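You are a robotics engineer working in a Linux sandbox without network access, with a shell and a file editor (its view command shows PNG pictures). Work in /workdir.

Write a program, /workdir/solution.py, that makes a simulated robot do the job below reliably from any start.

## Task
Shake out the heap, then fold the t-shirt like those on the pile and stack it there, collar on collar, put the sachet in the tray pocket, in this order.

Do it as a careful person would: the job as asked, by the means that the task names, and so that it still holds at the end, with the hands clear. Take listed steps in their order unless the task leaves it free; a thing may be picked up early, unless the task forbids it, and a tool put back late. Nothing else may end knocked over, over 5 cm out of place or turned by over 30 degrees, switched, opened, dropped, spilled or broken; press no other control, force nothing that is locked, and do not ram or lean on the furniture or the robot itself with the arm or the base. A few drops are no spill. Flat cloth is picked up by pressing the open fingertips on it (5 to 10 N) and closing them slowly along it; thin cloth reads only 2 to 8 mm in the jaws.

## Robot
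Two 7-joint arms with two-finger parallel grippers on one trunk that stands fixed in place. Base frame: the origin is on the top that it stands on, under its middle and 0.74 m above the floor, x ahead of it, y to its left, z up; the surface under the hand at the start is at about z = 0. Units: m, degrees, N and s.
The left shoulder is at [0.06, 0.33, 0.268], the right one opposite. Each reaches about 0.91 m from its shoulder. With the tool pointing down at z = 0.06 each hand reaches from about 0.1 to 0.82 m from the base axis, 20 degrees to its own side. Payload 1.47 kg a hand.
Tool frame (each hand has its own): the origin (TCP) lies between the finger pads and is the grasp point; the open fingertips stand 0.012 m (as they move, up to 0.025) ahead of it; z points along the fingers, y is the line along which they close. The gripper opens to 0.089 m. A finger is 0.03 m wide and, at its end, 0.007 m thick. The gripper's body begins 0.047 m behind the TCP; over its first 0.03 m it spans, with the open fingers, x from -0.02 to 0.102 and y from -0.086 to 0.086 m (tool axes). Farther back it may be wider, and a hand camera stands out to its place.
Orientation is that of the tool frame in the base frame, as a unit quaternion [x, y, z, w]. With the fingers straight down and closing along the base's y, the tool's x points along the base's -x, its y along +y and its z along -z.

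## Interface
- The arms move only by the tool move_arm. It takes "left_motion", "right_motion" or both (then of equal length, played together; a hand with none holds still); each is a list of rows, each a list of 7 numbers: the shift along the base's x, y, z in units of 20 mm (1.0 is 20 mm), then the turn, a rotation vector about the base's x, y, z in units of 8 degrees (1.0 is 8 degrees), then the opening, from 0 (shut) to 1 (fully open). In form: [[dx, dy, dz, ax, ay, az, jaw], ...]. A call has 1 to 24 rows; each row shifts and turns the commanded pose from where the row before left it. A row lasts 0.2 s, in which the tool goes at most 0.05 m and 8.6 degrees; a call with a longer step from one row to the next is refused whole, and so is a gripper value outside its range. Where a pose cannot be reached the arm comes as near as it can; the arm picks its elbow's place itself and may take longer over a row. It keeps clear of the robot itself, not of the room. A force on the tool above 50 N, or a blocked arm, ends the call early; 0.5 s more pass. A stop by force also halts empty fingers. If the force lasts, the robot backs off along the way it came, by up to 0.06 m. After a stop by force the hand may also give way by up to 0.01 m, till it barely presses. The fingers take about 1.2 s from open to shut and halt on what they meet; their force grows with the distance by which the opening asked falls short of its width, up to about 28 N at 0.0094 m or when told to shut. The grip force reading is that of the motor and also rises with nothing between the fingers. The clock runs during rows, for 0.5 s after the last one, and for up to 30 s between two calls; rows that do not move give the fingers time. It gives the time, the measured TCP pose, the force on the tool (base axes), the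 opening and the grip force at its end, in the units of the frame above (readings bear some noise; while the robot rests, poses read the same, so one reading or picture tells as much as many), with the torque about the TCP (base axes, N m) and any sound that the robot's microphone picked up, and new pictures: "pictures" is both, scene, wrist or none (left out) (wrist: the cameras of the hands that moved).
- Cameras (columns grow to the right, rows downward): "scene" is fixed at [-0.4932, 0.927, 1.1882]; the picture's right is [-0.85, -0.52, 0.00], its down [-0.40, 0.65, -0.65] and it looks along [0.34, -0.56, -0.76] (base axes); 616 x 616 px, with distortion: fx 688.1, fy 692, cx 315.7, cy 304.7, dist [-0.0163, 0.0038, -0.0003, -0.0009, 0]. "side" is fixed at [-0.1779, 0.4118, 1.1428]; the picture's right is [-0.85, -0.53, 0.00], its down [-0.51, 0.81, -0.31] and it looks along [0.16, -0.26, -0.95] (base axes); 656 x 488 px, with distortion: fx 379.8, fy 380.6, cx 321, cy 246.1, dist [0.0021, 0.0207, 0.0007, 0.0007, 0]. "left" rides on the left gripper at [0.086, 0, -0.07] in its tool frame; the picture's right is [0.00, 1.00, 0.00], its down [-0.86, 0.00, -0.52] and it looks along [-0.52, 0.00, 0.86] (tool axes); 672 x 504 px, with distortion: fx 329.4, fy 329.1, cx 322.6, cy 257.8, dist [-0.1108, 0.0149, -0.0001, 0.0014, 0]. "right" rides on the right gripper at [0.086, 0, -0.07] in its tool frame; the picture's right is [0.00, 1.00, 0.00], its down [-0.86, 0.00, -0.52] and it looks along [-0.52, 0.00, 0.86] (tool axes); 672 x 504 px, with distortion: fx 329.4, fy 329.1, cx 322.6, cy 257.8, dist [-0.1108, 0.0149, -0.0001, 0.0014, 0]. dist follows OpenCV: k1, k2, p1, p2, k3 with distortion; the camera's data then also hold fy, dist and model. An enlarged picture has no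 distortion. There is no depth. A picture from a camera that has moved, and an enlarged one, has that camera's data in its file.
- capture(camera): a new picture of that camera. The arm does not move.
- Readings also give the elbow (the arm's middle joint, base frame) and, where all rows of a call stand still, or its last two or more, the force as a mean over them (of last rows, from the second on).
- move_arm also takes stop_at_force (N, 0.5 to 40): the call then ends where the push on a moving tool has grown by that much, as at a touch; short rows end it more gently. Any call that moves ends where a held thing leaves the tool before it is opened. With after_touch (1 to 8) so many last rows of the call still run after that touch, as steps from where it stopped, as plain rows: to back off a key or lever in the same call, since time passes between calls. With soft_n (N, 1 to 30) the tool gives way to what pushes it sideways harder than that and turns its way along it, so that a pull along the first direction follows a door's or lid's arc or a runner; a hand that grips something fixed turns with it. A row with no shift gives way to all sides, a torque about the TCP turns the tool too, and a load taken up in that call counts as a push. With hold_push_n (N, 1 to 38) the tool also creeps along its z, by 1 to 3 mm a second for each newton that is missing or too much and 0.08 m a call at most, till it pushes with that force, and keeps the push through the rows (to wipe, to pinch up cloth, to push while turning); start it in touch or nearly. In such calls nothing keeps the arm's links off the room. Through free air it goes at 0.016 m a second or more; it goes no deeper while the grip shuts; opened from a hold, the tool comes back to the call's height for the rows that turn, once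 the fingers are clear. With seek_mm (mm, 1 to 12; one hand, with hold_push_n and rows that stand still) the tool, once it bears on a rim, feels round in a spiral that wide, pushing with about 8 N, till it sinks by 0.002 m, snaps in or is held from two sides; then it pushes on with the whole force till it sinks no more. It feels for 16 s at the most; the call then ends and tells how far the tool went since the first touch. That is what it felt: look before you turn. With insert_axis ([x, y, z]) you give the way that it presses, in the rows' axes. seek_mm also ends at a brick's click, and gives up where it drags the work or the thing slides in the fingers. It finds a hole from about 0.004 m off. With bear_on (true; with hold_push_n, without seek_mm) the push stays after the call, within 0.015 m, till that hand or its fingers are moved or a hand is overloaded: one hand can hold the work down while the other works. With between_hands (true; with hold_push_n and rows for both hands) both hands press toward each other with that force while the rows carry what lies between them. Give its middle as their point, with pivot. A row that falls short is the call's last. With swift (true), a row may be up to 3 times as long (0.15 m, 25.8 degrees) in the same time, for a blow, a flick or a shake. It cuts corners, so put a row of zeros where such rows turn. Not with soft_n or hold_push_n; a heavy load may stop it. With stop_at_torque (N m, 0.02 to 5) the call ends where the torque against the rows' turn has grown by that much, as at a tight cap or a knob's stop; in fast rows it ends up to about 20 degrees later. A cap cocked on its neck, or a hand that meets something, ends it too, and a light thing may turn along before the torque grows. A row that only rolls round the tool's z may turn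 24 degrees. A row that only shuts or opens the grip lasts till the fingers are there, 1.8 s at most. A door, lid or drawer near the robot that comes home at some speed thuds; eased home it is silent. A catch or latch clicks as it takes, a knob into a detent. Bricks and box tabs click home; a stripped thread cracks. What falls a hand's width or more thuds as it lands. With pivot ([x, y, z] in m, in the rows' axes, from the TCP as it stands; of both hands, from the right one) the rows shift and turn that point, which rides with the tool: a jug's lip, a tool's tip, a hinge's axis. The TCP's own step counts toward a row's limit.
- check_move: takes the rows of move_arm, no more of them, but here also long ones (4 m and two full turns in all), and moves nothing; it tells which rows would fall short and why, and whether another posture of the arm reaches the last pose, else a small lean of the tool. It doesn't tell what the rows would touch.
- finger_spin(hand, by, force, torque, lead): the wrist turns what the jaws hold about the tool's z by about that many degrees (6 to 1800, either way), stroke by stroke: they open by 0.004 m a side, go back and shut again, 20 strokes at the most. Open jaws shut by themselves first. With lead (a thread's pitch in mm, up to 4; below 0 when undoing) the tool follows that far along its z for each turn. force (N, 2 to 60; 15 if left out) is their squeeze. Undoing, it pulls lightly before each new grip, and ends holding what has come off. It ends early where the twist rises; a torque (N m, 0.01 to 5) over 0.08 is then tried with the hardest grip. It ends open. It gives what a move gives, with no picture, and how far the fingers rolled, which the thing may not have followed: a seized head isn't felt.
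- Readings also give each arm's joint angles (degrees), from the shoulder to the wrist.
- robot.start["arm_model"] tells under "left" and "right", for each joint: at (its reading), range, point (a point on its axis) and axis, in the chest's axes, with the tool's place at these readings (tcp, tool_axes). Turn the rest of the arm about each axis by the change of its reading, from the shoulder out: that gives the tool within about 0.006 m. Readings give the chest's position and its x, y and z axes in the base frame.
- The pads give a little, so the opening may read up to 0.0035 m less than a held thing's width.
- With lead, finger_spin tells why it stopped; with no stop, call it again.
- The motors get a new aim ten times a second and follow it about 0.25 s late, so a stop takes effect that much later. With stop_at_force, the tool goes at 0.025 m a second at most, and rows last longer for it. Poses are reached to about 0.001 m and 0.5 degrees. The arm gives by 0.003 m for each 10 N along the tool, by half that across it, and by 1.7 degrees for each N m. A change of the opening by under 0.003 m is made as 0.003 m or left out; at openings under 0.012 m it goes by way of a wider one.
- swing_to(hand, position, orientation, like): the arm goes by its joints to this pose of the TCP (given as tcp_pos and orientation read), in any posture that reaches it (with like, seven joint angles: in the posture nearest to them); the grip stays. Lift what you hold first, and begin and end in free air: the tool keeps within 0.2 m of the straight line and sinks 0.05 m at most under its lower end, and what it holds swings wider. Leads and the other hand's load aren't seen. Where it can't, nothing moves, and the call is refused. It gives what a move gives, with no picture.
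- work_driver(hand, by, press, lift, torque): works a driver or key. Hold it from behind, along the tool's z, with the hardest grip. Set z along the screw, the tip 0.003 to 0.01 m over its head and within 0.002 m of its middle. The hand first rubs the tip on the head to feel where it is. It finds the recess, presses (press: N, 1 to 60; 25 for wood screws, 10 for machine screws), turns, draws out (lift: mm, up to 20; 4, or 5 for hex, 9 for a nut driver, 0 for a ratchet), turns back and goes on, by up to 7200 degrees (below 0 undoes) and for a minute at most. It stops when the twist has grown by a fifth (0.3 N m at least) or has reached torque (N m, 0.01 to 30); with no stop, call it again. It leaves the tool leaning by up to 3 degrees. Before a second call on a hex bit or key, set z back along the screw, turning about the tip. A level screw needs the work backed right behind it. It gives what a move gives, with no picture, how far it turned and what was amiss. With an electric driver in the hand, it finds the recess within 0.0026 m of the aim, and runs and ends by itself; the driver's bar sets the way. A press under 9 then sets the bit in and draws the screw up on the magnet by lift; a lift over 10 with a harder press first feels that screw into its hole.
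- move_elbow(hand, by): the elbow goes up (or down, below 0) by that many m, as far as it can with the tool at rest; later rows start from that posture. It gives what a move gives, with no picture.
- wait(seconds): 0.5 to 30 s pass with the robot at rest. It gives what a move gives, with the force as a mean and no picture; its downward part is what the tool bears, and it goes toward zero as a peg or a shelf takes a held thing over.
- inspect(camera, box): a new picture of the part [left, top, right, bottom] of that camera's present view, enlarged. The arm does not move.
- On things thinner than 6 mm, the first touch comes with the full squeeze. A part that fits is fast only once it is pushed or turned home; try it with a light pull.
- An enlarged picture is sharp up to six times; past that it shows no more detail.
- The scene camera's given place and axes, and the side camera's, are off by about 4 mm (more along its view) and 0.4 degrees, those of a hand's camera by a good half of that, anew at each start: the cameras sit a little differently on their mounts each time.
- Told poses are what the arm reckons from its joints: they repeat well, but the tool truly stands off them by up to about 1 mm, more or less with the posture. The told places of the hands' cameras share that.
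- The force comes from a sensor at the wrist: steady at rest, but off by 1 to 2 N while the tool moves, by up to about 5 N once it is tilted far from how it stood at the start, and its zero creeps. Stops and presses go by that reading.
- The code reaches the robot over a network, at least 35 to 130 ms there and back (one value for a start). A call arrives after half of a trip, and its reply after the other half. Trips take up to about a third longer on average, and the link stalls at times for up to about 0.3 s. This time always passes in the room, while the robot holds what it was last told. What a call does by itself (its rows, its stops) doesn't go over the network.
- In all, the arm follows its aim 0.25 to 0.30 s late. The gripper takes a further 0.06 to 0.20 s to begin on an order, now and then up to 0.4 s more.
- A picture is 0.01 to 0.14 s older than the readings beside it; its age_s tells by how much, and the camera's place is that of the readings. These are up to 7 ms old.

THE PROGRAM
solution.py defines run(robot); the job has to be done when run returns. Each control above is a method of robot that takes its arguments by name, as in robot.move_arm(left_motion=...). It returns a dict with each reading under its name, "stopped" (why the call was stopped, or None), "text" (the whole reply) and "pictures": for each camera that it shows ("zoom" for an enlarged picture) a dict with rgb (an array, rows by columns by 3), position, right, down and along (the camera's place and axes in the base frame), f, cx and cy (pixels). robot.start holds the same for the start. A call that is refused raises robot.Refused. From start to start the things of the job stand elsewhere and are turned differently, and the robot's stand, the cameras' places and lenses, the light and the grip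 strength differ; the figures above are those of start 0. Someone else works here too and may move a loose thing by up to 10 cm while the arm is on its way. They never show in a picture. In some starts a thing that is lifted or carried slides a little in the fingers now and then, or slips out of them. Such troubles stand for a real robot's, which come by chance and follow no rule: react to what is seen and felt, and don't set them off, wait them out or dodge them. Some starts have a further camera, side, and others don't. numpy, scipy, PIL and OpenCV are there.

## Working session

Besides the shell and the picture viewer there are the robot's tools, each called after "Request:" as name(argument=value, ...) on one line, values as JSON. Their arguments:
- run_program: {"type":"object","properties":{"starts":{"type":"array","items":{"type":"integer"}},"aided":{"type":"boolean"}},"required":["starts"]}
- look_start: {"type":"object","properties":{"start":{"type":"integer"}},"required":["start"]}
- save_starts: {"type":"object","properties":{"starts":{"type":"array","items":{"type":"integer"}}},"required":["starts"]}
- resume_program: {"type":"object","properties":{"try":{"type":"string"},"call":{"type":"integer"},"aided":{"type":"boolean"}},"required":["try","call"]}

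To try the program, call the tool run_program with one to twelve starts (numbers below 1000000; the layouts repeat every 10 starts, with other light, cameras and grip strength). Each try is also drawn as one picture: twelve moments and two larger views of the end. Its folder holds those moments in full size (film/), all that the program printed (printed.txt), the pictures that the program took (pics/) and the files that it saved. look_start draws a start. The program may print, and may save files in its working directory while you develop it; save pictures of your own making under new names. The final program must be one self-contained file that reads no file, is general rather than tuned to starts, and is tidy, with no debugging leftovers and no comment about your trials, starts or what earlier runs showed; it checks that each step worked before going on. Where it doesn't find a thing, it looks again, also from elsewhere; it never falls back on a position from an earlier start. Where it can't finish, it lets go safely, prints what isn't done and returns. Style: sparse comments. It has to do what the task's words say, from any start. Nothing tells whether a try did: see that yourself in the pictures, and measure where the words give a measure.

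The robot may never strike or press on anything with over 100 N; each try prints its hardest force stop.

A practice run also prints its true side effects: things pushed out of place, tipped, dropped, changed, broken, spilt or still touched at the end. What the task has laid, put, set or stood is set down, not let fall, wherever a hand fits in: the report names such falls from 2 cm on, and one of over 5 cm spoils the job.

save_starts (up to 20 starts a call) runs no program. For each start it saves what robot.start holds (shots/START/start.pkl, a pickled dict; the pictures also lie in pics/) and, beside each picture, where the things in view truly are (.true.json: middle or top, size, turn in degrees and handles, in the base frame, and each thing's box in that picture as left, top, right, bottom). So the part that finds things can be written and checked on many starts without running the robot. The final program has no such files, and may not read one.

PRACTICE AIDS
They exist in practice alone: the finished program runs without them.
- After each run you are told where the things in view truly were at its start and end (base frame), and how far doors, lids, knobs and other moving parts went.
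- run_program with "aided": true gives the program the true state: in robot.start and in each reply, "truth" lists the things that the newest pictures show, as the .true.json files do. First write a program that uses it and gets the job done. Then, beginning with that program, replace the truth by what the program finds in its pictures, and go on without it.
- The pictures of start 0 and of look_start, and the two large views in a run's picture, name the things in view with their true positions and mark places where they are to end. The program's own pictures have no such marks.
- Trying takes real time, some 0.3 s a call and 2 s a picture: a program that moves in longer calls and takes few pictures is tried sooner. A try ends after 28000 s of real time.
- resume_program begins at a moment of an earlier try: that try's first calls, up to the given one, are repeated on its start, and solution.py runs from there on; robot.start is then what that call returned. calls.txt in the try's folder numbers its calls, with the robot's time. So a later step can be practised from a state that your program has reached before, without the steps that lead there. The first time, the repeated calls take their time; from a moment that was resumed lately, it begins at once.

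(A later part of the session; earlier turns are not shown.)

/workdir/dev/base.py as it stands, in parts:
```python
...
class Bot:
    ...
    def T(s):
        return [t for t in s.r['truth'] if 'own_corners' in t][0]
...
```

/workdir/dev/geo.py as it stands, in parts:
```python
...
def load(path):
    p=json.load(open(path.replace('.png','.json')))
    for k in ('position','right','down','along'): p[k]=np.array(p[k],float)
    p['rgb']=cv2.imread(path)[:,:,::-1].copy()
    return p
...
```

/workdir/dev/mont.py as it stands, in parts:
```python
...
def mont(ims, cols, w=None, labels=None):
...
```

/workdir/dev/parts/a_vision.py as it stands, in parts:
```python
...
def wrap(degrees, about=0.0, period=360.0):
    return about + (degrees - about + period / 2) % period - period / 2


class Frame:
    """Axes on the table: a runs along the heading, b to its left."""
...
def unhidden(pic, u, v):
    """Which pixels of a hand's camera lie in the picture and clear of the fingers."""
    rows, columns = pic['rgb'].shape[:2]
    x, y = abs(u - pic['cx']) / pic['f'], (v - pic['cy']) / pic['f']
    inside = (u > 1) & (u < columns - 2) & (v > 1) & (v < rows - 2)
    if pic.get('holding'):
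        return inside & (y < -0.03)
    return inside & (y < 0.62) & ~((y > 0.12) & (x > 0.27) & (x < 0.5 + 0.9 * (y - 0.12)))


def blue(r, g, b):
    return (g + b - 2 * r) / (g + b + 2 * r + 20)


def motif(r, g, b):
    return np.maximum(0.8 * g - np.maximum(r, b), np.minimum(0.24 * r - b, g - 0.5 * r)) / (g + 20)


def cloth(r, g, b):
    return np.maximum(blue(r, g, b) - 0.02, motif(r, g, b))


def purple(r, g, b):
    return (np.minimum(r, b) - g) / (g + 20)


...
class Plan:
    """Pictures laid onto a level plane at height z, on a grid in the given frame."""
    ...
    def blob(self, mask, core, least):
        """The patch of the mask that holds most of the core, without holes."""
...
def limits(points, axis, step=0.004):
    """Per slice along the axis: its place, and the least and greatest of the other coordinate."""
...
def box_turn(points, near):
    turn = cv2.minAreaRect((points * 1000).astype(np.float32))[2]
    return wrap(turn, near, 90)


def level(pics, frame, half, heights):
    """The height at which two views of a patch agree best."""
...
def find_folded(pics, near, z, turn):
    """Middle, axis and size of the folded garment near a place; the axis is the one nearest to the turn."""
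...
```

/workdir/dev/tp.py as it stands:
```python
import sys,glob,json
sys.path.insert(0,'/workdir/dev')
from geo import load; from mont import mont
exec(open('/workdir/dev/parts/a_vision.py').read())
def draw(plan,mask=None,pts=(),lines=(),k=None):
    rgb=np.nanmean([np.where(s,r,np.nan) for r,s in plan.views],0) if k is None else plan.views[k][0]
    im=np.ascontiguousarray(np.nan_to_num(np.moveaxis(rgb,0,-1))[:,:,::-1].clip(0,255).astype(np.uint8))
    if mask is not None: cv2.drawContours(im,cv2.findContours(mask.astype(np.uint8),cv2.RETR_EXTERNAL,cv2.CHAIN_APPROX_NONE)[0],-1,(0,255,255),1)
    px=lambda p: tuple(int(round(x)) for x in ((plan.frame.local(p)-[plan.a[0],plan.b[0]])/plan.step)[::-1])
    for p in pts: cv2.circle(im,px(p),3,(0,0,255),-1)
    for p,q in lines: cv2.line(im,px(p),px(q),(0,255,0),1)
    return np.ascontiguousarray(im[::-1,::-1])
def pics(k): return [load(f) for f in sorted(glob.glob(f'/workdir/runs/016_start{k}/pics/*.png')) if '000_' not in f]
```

View /workdir/view/a.jpg

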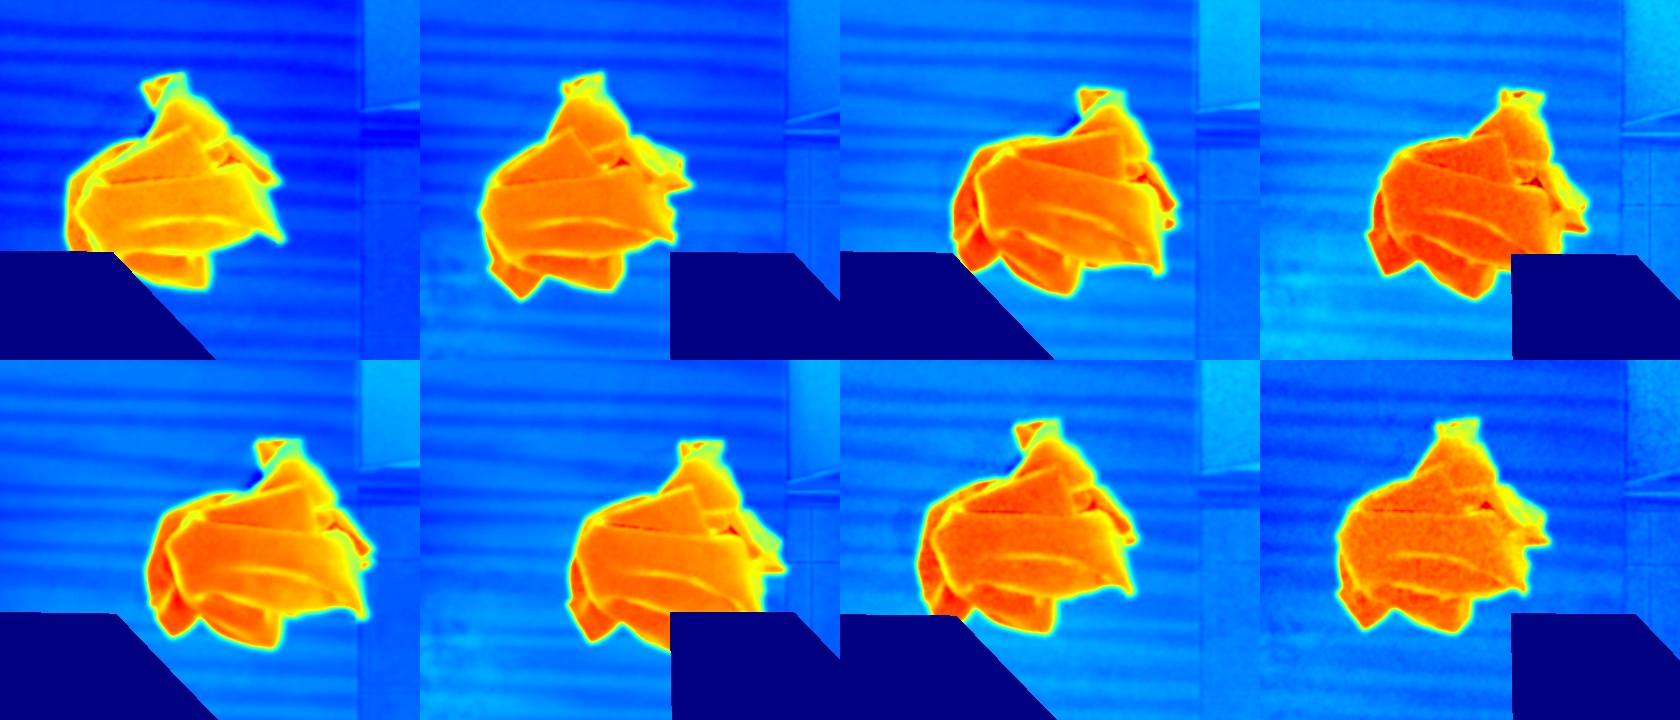

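```bash
cd /workdir; python - <<'E'
p='dev/parts/a_vision.py'; s=open(p).read()
s=s.replace("~((y > 0.12) & (x > 0.27) & (x < 0.5 + 0.9 * (y - 0.12)))","~((y > 0.14) & (x > 0.31) & (x < 0.4 + 1.05 * y))")
s=s.replace('''    return np.maximum(blue(r, g, b) - 0.02, motif(r, g, b))
''','''    dark = np.minimum(blue(r, g, b) + 0.07, 0.6 - r / np.percentile(r, 70))
    plain = np.minimum(np.maximum(blue(r, g, b) - 0.08, dark), 0.05 - purple(r, g, b))
    return np.maximum(plain, motif(r, g, b))
''')
s+='''

def find_sachet(pic, z):
    """Middle, long axis and size of the sachet's top, taken to be at height z."""
    centre = np.array(pic['position']) + np.array(pic['along']) * (z - pic['position'][2]) / pic['along'][2]
    reach = 0.9 * (pic['position'][2] - z)
    plan = Plan([pic], Frame(centre[:2]), (-reach, reach), (-reach, reach), z)
    score = plan.score(purple)
    mask = plan.blob(score > 0.02, score > 0.1, 0.0006)
    if mask is None:
        return None
    points = plan.xy[mask]
    frame = Frame(points.mean(0), box_turn(points, 0))
    low, high = np.percentile(frame.local(points), [1, 99], axis=0)
    size = high - low
    whole = plan.seen[ndimage.binary_dilation(mask, iterations=4)].all()
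    return SimpleNamespace(at=frame(*(low + high) / 2), turn=frame.turn + 90 * (size[1] > size[0]), z=z,
                           length=size.max(), width=size.min(), whole=whole, plan=plan, mask=mask)


def find_pocket(pic, pile, z):
    """The frame of the walled pocket behind the pile; b runs along it."""
    frame = pile.frame
    for _ in range(2):
        plan = Plan([pic], frame, (-pile.length / 2 - 0.16, -pile.length / 2 + 0.03), (-0.2, 0.2), z)
        score = plan.score(pale)
        wood, tray = np.nanpercentile(score[score < 0], [15, 90])
        score = np.where(plan.score(cloth) > 0, np.nan, score)
        mask = plan.blob(score > (wood + tray) / 2, score > tray - 0.02, 0.001)
        if mask is None:
            return None
        local = frame.local(plan.xy[mask])
        b, back, _ = limits(local, 1)
        middle = slice(len(b) // 6, -len(b) // 6)
        slope, rear = np.polyfit(b[middle], back[middle], 1)
        a, low, high = limits(local, 0)
        walls = (a > rear + 0.01) & (a < rear + 0.06)
        if not walls.any():
            return None
        side, length = np.median((low + high)[walls]) / 2, np.median((high - low)[walls])
        frame = Frame(frame(0, side), frame.turn - np.degrees(np.arctan(slope)))
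    profile = np.nanmedian(plan.score(bright)[:, abs(plan.b - side) < 0.3 * length], axis=1)
    ridge = np.nan_to_num(profile[5:-5] - np.maximum(profile[:-10], profile[10:]), nan=-1)
    ridge[(plan.a[5:-5] < rear + 0.05) | (plan.a[5:-5] > rear + 0.12)] = -1
    depth = plan.a[5 + ridge.argmax()] - rear if ridge.max() > 0.03 else None
    return SimpleNamespace(frame=Frame(frame(rear), frame.turn), length=length, depth=depth, plan=plan, mask=mask)
'''
open(p,'w').write(s)
E
cat > /tmp/t.py <<'E'
import warnings; warnings.simplefilter('ignore')
exec(open('/workdir/dev/tp.py').read())
ims=[]
for k in range(20,30):
    P=pics(k); T=json.load(open(f'dev/truth{k%10}.json'))
    c=find_folded(P[2:3],(0.15,0.55),0.04,0)
    z=level(P[2:4],c.frame,(0.09,0.07),np.arange(0.01,0.1,0.002))
    f=find_folded(P[2:3],c.frame.origin,z,0)
    F=T['F']; B=T['B']
    print(k,'z %.3f'%z,'err',((f.frame.origin-F['centre'][:2])*1000).round(),'dturn %.1f'%(f.frame.turn-F['yaw']-90),'size %.3f %.3f fill %.2f out %.3f'%(f.width,f.length,f.fill,f.out),f.motif.round(3),'bottom',(1000*(np.array(B['centre'][:2])-F['centre'][:2])).round(),B['yaw']-F['yaw'])
    ims.append(draw(f.plan,f.mask,[f.frame(0)],[(f.frame(-f.length/2),f.frame(f.length/2))]))
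    K=find_pocket(P[2],f,0.026); d=K.depth or 0.078
    print('    pocket',((K.frame(d/2+0.001)-T['K']['top'][:2])*1000).round(),'%.1f'%(K.frame.turn+90-T['K']['yaw']),K.length.round(3),K.depth)
    ims.append(draw(K.plan,K.mask,[K.frame(d/2)]))
    for p in (P[1],P[5]):
        S=find_sachet(p,0.02)
        print('    sachet',None if S is None else (((S.at-T['S']['centre'][:2])*1000).round(),round(wrap(S.turn-90-T['S']['yaw'],0,180),1),round(S.length,3),round(S.width,3),S.whole))
cv2.imwrite('/workdir/view/a.jpg',mont(ims,6,300))
E
time python /tmp/t.py
```

```text
20 z 0.042 err [-3.  3.] dturn 1.6 size 0.179 0.224 fill 0.94 out 0.003 [-0.068  0.003] bottom [9. 3.] -1.0
    pocket [ 5. 10.] -0.2 0.236 0.09902518761726081
    sachet (array([4., 1.]), np.float64(0.0), np.float64(0.068), np.float64(0.042), np.True_)
    sachet (array([6., 5.]), np.float64(0.3), np.float64(0.067), np.float64(0.043), np.True_)
21 z 0.042 err [-0.  2.] dturn 0.9 size 0.176 0.221 fill 0.95 out 0.003 [-0.068  0.003] bottom [9. 7.] -1.0
    pocket [ 5. 13.] 0.5 0.227 0.09900000000000012
    sachet (array([3., 2.]), np.float64(-0.7), np.float64(0.067), np.float64(0.041), np.True_)
    sachet (array([8., 2.]), np.float64(-1.1), np.float64(0.066), np.float64(0.042), np.True_)
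22 z 0.044 err [-1.  2.] dturn 1.4 size 0.175 0.217 fill 0.95 out 0.002 [-0.067  0.003] bottom [7. 0.] -1.0
    pocket [ 7. -5.] 0.0 0.236 0.09910356472795492
    sachet (array([2., 6.]), np.float64(-1.0), np.float64(0.068), np.float64(0.043), np.True_)
    sachet (array([8., 4.]), np.float64(-0.4), np.float64(0.066), np.float64(0.042), np.True_)
23 z 0.042 err [-2. -0.] dturn 1.4 size 0.175 0.218 fill 0.95 out 0.002 [-0.067  0.002] bottom [9. 9.] -1.0
    pocket [6. 4.] -0.2 0.239 0.09612108013937293
    sachet (array([ 2., -2.]), np.float64(0.0), np.float64(0.068), np.float64(0.042), np.True_)
    sachet (array([ 7., -2.]), np.float64(0.2), np.float64(0.066), np.float64(0.041), np.True_)
24 z 0.044 err [2. 5.] dturn 0.7 size 0.176 0.220 fill 0.95 out 0.002 [-0.068  0.002] bottom [10.  4.] -2.0
    pocket [ 9. -1.] 0.5 0.24 0.10007500000000011
    sachet (array([5., 1.]), np.float64(1.3), np.float64(0.066), np.float64(0.042), np.True_)
    sachet (array([6., 7.]), np.float64(0.6), np.float64(0.066), np.float64(0.042), np.True_)
25 z 0.042 err [ 2. -1.] dturn 1.2 size 0.176 0.220 fill 0.94 out 0.002 [-0.068  0.003] bottom [8. 7.] -1.0
    pocket [ 6. 15.] 1.7 0.214 0.09809219269102995
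    sachet (array([10.,  0.]), np.float64(-0.1), np.float64(0.067), np.float64(0.042), np.True_)
    sachet (array([10., -0.]), np.float64(-0.3), np.float64(0.066), np.float64(0.041), np.True_)
26 z 0.044 err [-4.  0.] dturn 0.8 size 0.175 0.220 fill 0.95 out 0.002 [-0.067  0.002] bottom [8. 0.] -1.0
    pocket [ 3. -7.] 0.4 0.235 0.0999770034843207
    sachet (array([3., 2.]), np.float64(-0.2), np.float64(0.066), np.float64(0.041), np.True_)
    sachet (array([4., 3.]), np.float64(-0.6), np.float64(0.066), np.float64(0.042), np.True_)
27 z 0.042 err [2. 1.] dturn 1.4 size 0.177 0.222 fill 0.95 out 0.003 [-0.068  0.003] bottom [7. 0.] -1.0
    pocket [ 4. -6.] 0.7 0.238 0.086
    sachet (array([9., 1.]), np.float64(0.8), np.float64(0.065), np.float64(0.04), np.True_)
    sachet (array([10.,  2.]), np.float64(1.1), np.float64(0.067), np.float64(0.042), np.True_)
28 z 0.042 err [0. 2.] dturn 0.9 size 0.175 0.218 fill 0.95 out 0.002 [-0.069  0.003] bottom [8. 0.] -1.0
    pocket [3. 7.] -0.4 0.238 0.08700000000000008
    sachet (array([ 2., -0.]), np.float64(-0.2), np.float64(0.066), np.float64(0.041), np.True_)
    sachet (array([5., 1.]), np.float64(-0.6), np.float64(0.065), np.float64(0.041), np.True_)
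29 z 0.044 err [-2.  1.] dturn 0.6 size 0.176 0.222 fill 0.95 out 0.002 [-0.068  0.002] bottom [9. 8.] -2.0
    pocket [3. 8.] 0.1 0.239 0.09956837979094091
    sachet (array([8., 7.]), np.float64(-0.1), np.float64(0.067), np.float64(0.042), np.True_)
    sachet (array([6., 2.]), np.float64(0.6), np.float64(0.067), np.float64(0.042), np.True_)
real	0m4.665s
user	0m4.610s
sys	0m0.312s
```

View /workdir/view/a.jpg

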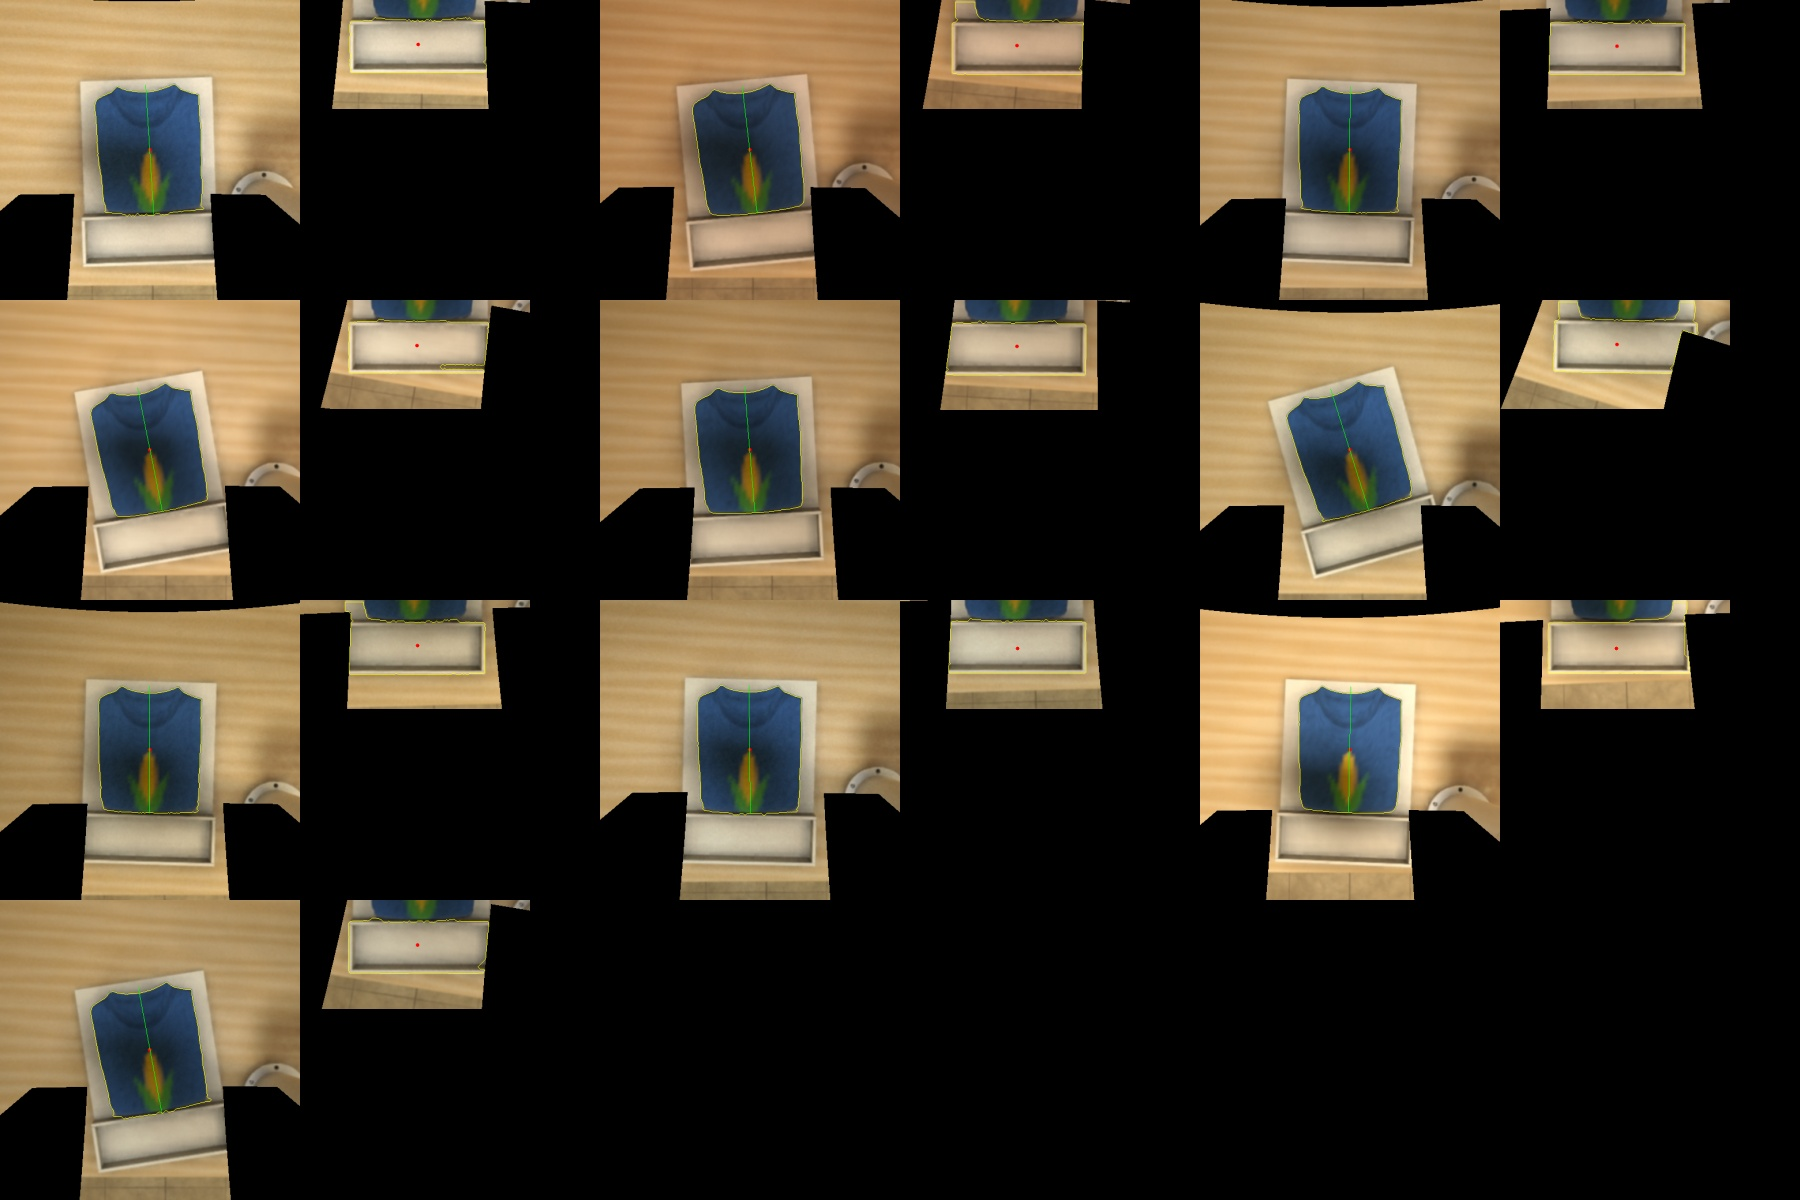

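```bash
cd /workdir; python - <<'E'
import pickle
s=pickle.load(open('shots/4/start.pkl','rb'))
print(s['arm_model']['left']['range']); print(s.keys())
E
grep -h -A1 "sachet left\|sachet right" runs/016_start2[0-9]/log.txt | grep sachet | cut -c1-230 | head -30; grep -h "pocket" runs/016_start20/log.txt | cut -c1-300 | tail -2; grep -A3 "stop=" runs/004_start4/printed.txt | cut -c1-200 | sed -n 1,60p | grep -B1 -A3 "force"
```

```text
[[-175.0, 175.0], [-116.0, 118.0], [-175.0, 175.0], [-3.0, 181.0], [-175.0, 175.0], [-95.0, 178.0], [-175.0, 175.0]]
dict_keys(['stopped', 'text', 't', 'left_tcp_pos', 'left_orientation', 'left_ft_force', 'left_moment', 'left_gripper_width', 'left_grip_force', 'left_joint angles', 'left_elbow', 'right_tcp_pos', 'right_orientation', 'right_ft_force', 'right_moment', 'right_gripper_width', 'right_grip_force', 'right_joint angles', 'right_elbow', 'chest position', 'chest axes', 'pictures', 'arm_model'])
sachet left 160.0 left hand would fall short: row 1, 2, 3 (row 1: the arm would meet the other arm; short by 0.049 m and 6.0 degrees; another posture of the arm reaches the last pose)
sachet left 250.0 left hand would fall short: row 1, 2, 3 (row 1: the arm would meet the other arm; short by 0.017 m and 8.0 degrees; another posture of the arm reaches the last pose)
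sachet left 70.0 left hand would fall short: row 1, 2, 3 (row 1: the arm would meet the other arm; short by 0.035 m and 25.0 degrees; another posture of the arm reaches the last pose)
sachet right 160.0 right hand would fall short: row 3 (row 3: the arm would meet the robot's body; short by 0.006 m and 0.0 degrees; another posture of the arm reaches the last pose)
sachet right 250.0 every row is in reach
sachet right 70.0 right hand would fall short: row 1, 2, 3 (row 1: the arm would meet the robot's body; short by 0.009 m and 5.0 degrees; another posture of the arm reaches the last pose)
sachet left 155.0 left hand would fall short: row 1, 2, 3 (row 1: the arm would meet the other arm; short by 0.04 m and 7.0 degrees; another posture of the arm reaches the last pose)
sachet left 245.0 left hand would fall short: row 2, 3 (row 2: the arm would meet the other arm; short by 0.098 m and 0.0 degrees; another posture of the arm reaches the last pose)
sachet left 65.0 left hand would fall short: row 1, 2, 3 (row 1: the arm would meet the other arm; short by 0.033 m and 26.0 degrees; another posture of the arm reaches the last pose)
sachet right 155.0 every row is in reach
sachet right 245.0 every row is in reach
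sachet right 65.0 right hand would fall short: row 2, 3 (row 2: the arm would meet the robot's body; short by 0.1 m and 0.0 degrees; another posture of the arm reaches the last pose)
sachet left 147.0 left hand would fall short: row 1, 2, 3 (row 1: the arm would meet the other arm; short by 0.054 m and 11.0 degrees; another posture of the arm reaches the last pose)
sachet left 237.0 left hand would fall short: row 1, 2, 3 (row 1: the arm would meet the other arm; short by 0.01 m and 4.0 degrees; another posture of the arm reaches the last pose)
sachet left 57.0 left hand would fall short: row 1, 2, 3 (row 1: the arm would meet the other arm; short by 0.046 m and 36.0 degrees; another posture of the arm reaches the last pose)
sachet right 147.0 every row is in reach
sachet right 237.0 every row is in reach
sachet right 57.0 right hand would fall short: row 1, 2, 3 (row 1: the arm would meet the robot's body; short by 0.012 m and 8.0 degrees; another posture of the arm reaches the last pose)
sachet left 167.0 every row is in reach
sachet left 257.0 every row is in reach
sachet left 77.0 left hand would fall short: row 1, 2, 3 (row 1: the arm would meet the other arm; short by 0.012 m and 10.0 degrees; another posture of the arm reaches the last pose)
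sachet right 167.0 every row is in reach
sachet right 257.0 every row is in reach
sachet right 77.0 every row is in reach
sachet left 206.0 left hand would fall short: row 1, 2, 3 (row 1: the arm would meet the other arm; short by 0.005 m and 1.0 degrees; another posture of the arm reaches the last pose)
sachet left 296.0 left hand would fall short: row 1, 2, 3 (row 1: the arm would meet the other arm; short by 0.008 m and 7.0 degrees; another posture of the arm reaches the last pose)
sachet left 116.0 left hand would fall short: row 1, 2, 3 (row 1: the arm would meet the other arm; short by 0.04 m and 19.0 degrees; another posture of the arm reaches the last pose)
sachet right 206.0 right hand would fall short: row 3 (row 3: the arm would meet the robot's body; short by 0.005 m and 0.0 degrees; no clear posture reaches the last pose from here; it does with the tool turned by [13.0, 7.0, 0.0
sachet right 296.0 right hand would fall short: row 3 (row 3: the arm would meet the robot's body; short by 0.019 m and 0.0 degrees; another posture of the arm reaches the last pose)
sachet right 116.0 right hand would fall short: row 3 (row 3: joint 4, 7 at its end (1 is at the shoulder); short by 0.036 m and 0.0 degrees; another posture of the arm reaches the last pose)
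pocket 0.02 {'stopped': None, 'text': 'every row is in reach', 'every row is in reach': '', 'truth': [{'name': 'blue t-shirt', 'centre': [0.323, -0.261, 0.028], 'corners': [[0.231, -0.184, 0.013], [0.309, -0.372, 0.011], [0.44, -0.308, 0.007], [0.326, -0.161, 0.038]], 'top_z': 0.073, 'own_corners': 
pocket 0.04 {'stopped': None, 'text': 'every row is in reach', 'every row is in reach': '', 'truth': [{'name': 'blue t-shirt', 'centre': [0.323, -0.261, 0.028], 'corners': [[0.231, -0.184, 0.013], [0.309, -0.372, 0.011], [0.44, -0.308, 0.007], [0.326, -0.161, 0.038]], 'top_z': 0.073, 'own_corners': 
#7 capture t=None real=1.6 stop=None
#8 move_arm t=26.9 real=23.4 stop=stopped in row 6 (right hand): the force on the tool changed by as much as was asked; the commanded pose now lies on the row's line, as far along as the tool got
     l [0.2588, 0.2408, 0.4772] w=0.0037 g=3.4 F=[0.1, -3.0, -0.3] q=[49.6, -41.5, -10.9, 108.1, -8.4, 112.8, 37.8]
     r [0.2591, -0.2193, 0.4788] w=0.0041 g=10.5 F=[0.2, 3.2, -0.5] q=[20.7, -38.4, 4.1, 107.2, 2.5, 111.2, 24.6]
   TRUTH {'name': 'blue t-shirt', 'centre': [0.252, 0.024, 0.37], 'corners': [[0.225, 0.241, 0.419], [0.232, -0.221, 0.451], [0.28, -0.221, 0.463], [0.286, 0.244, 0.47]], 'top_z': 0.472, 'own_corners'
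```

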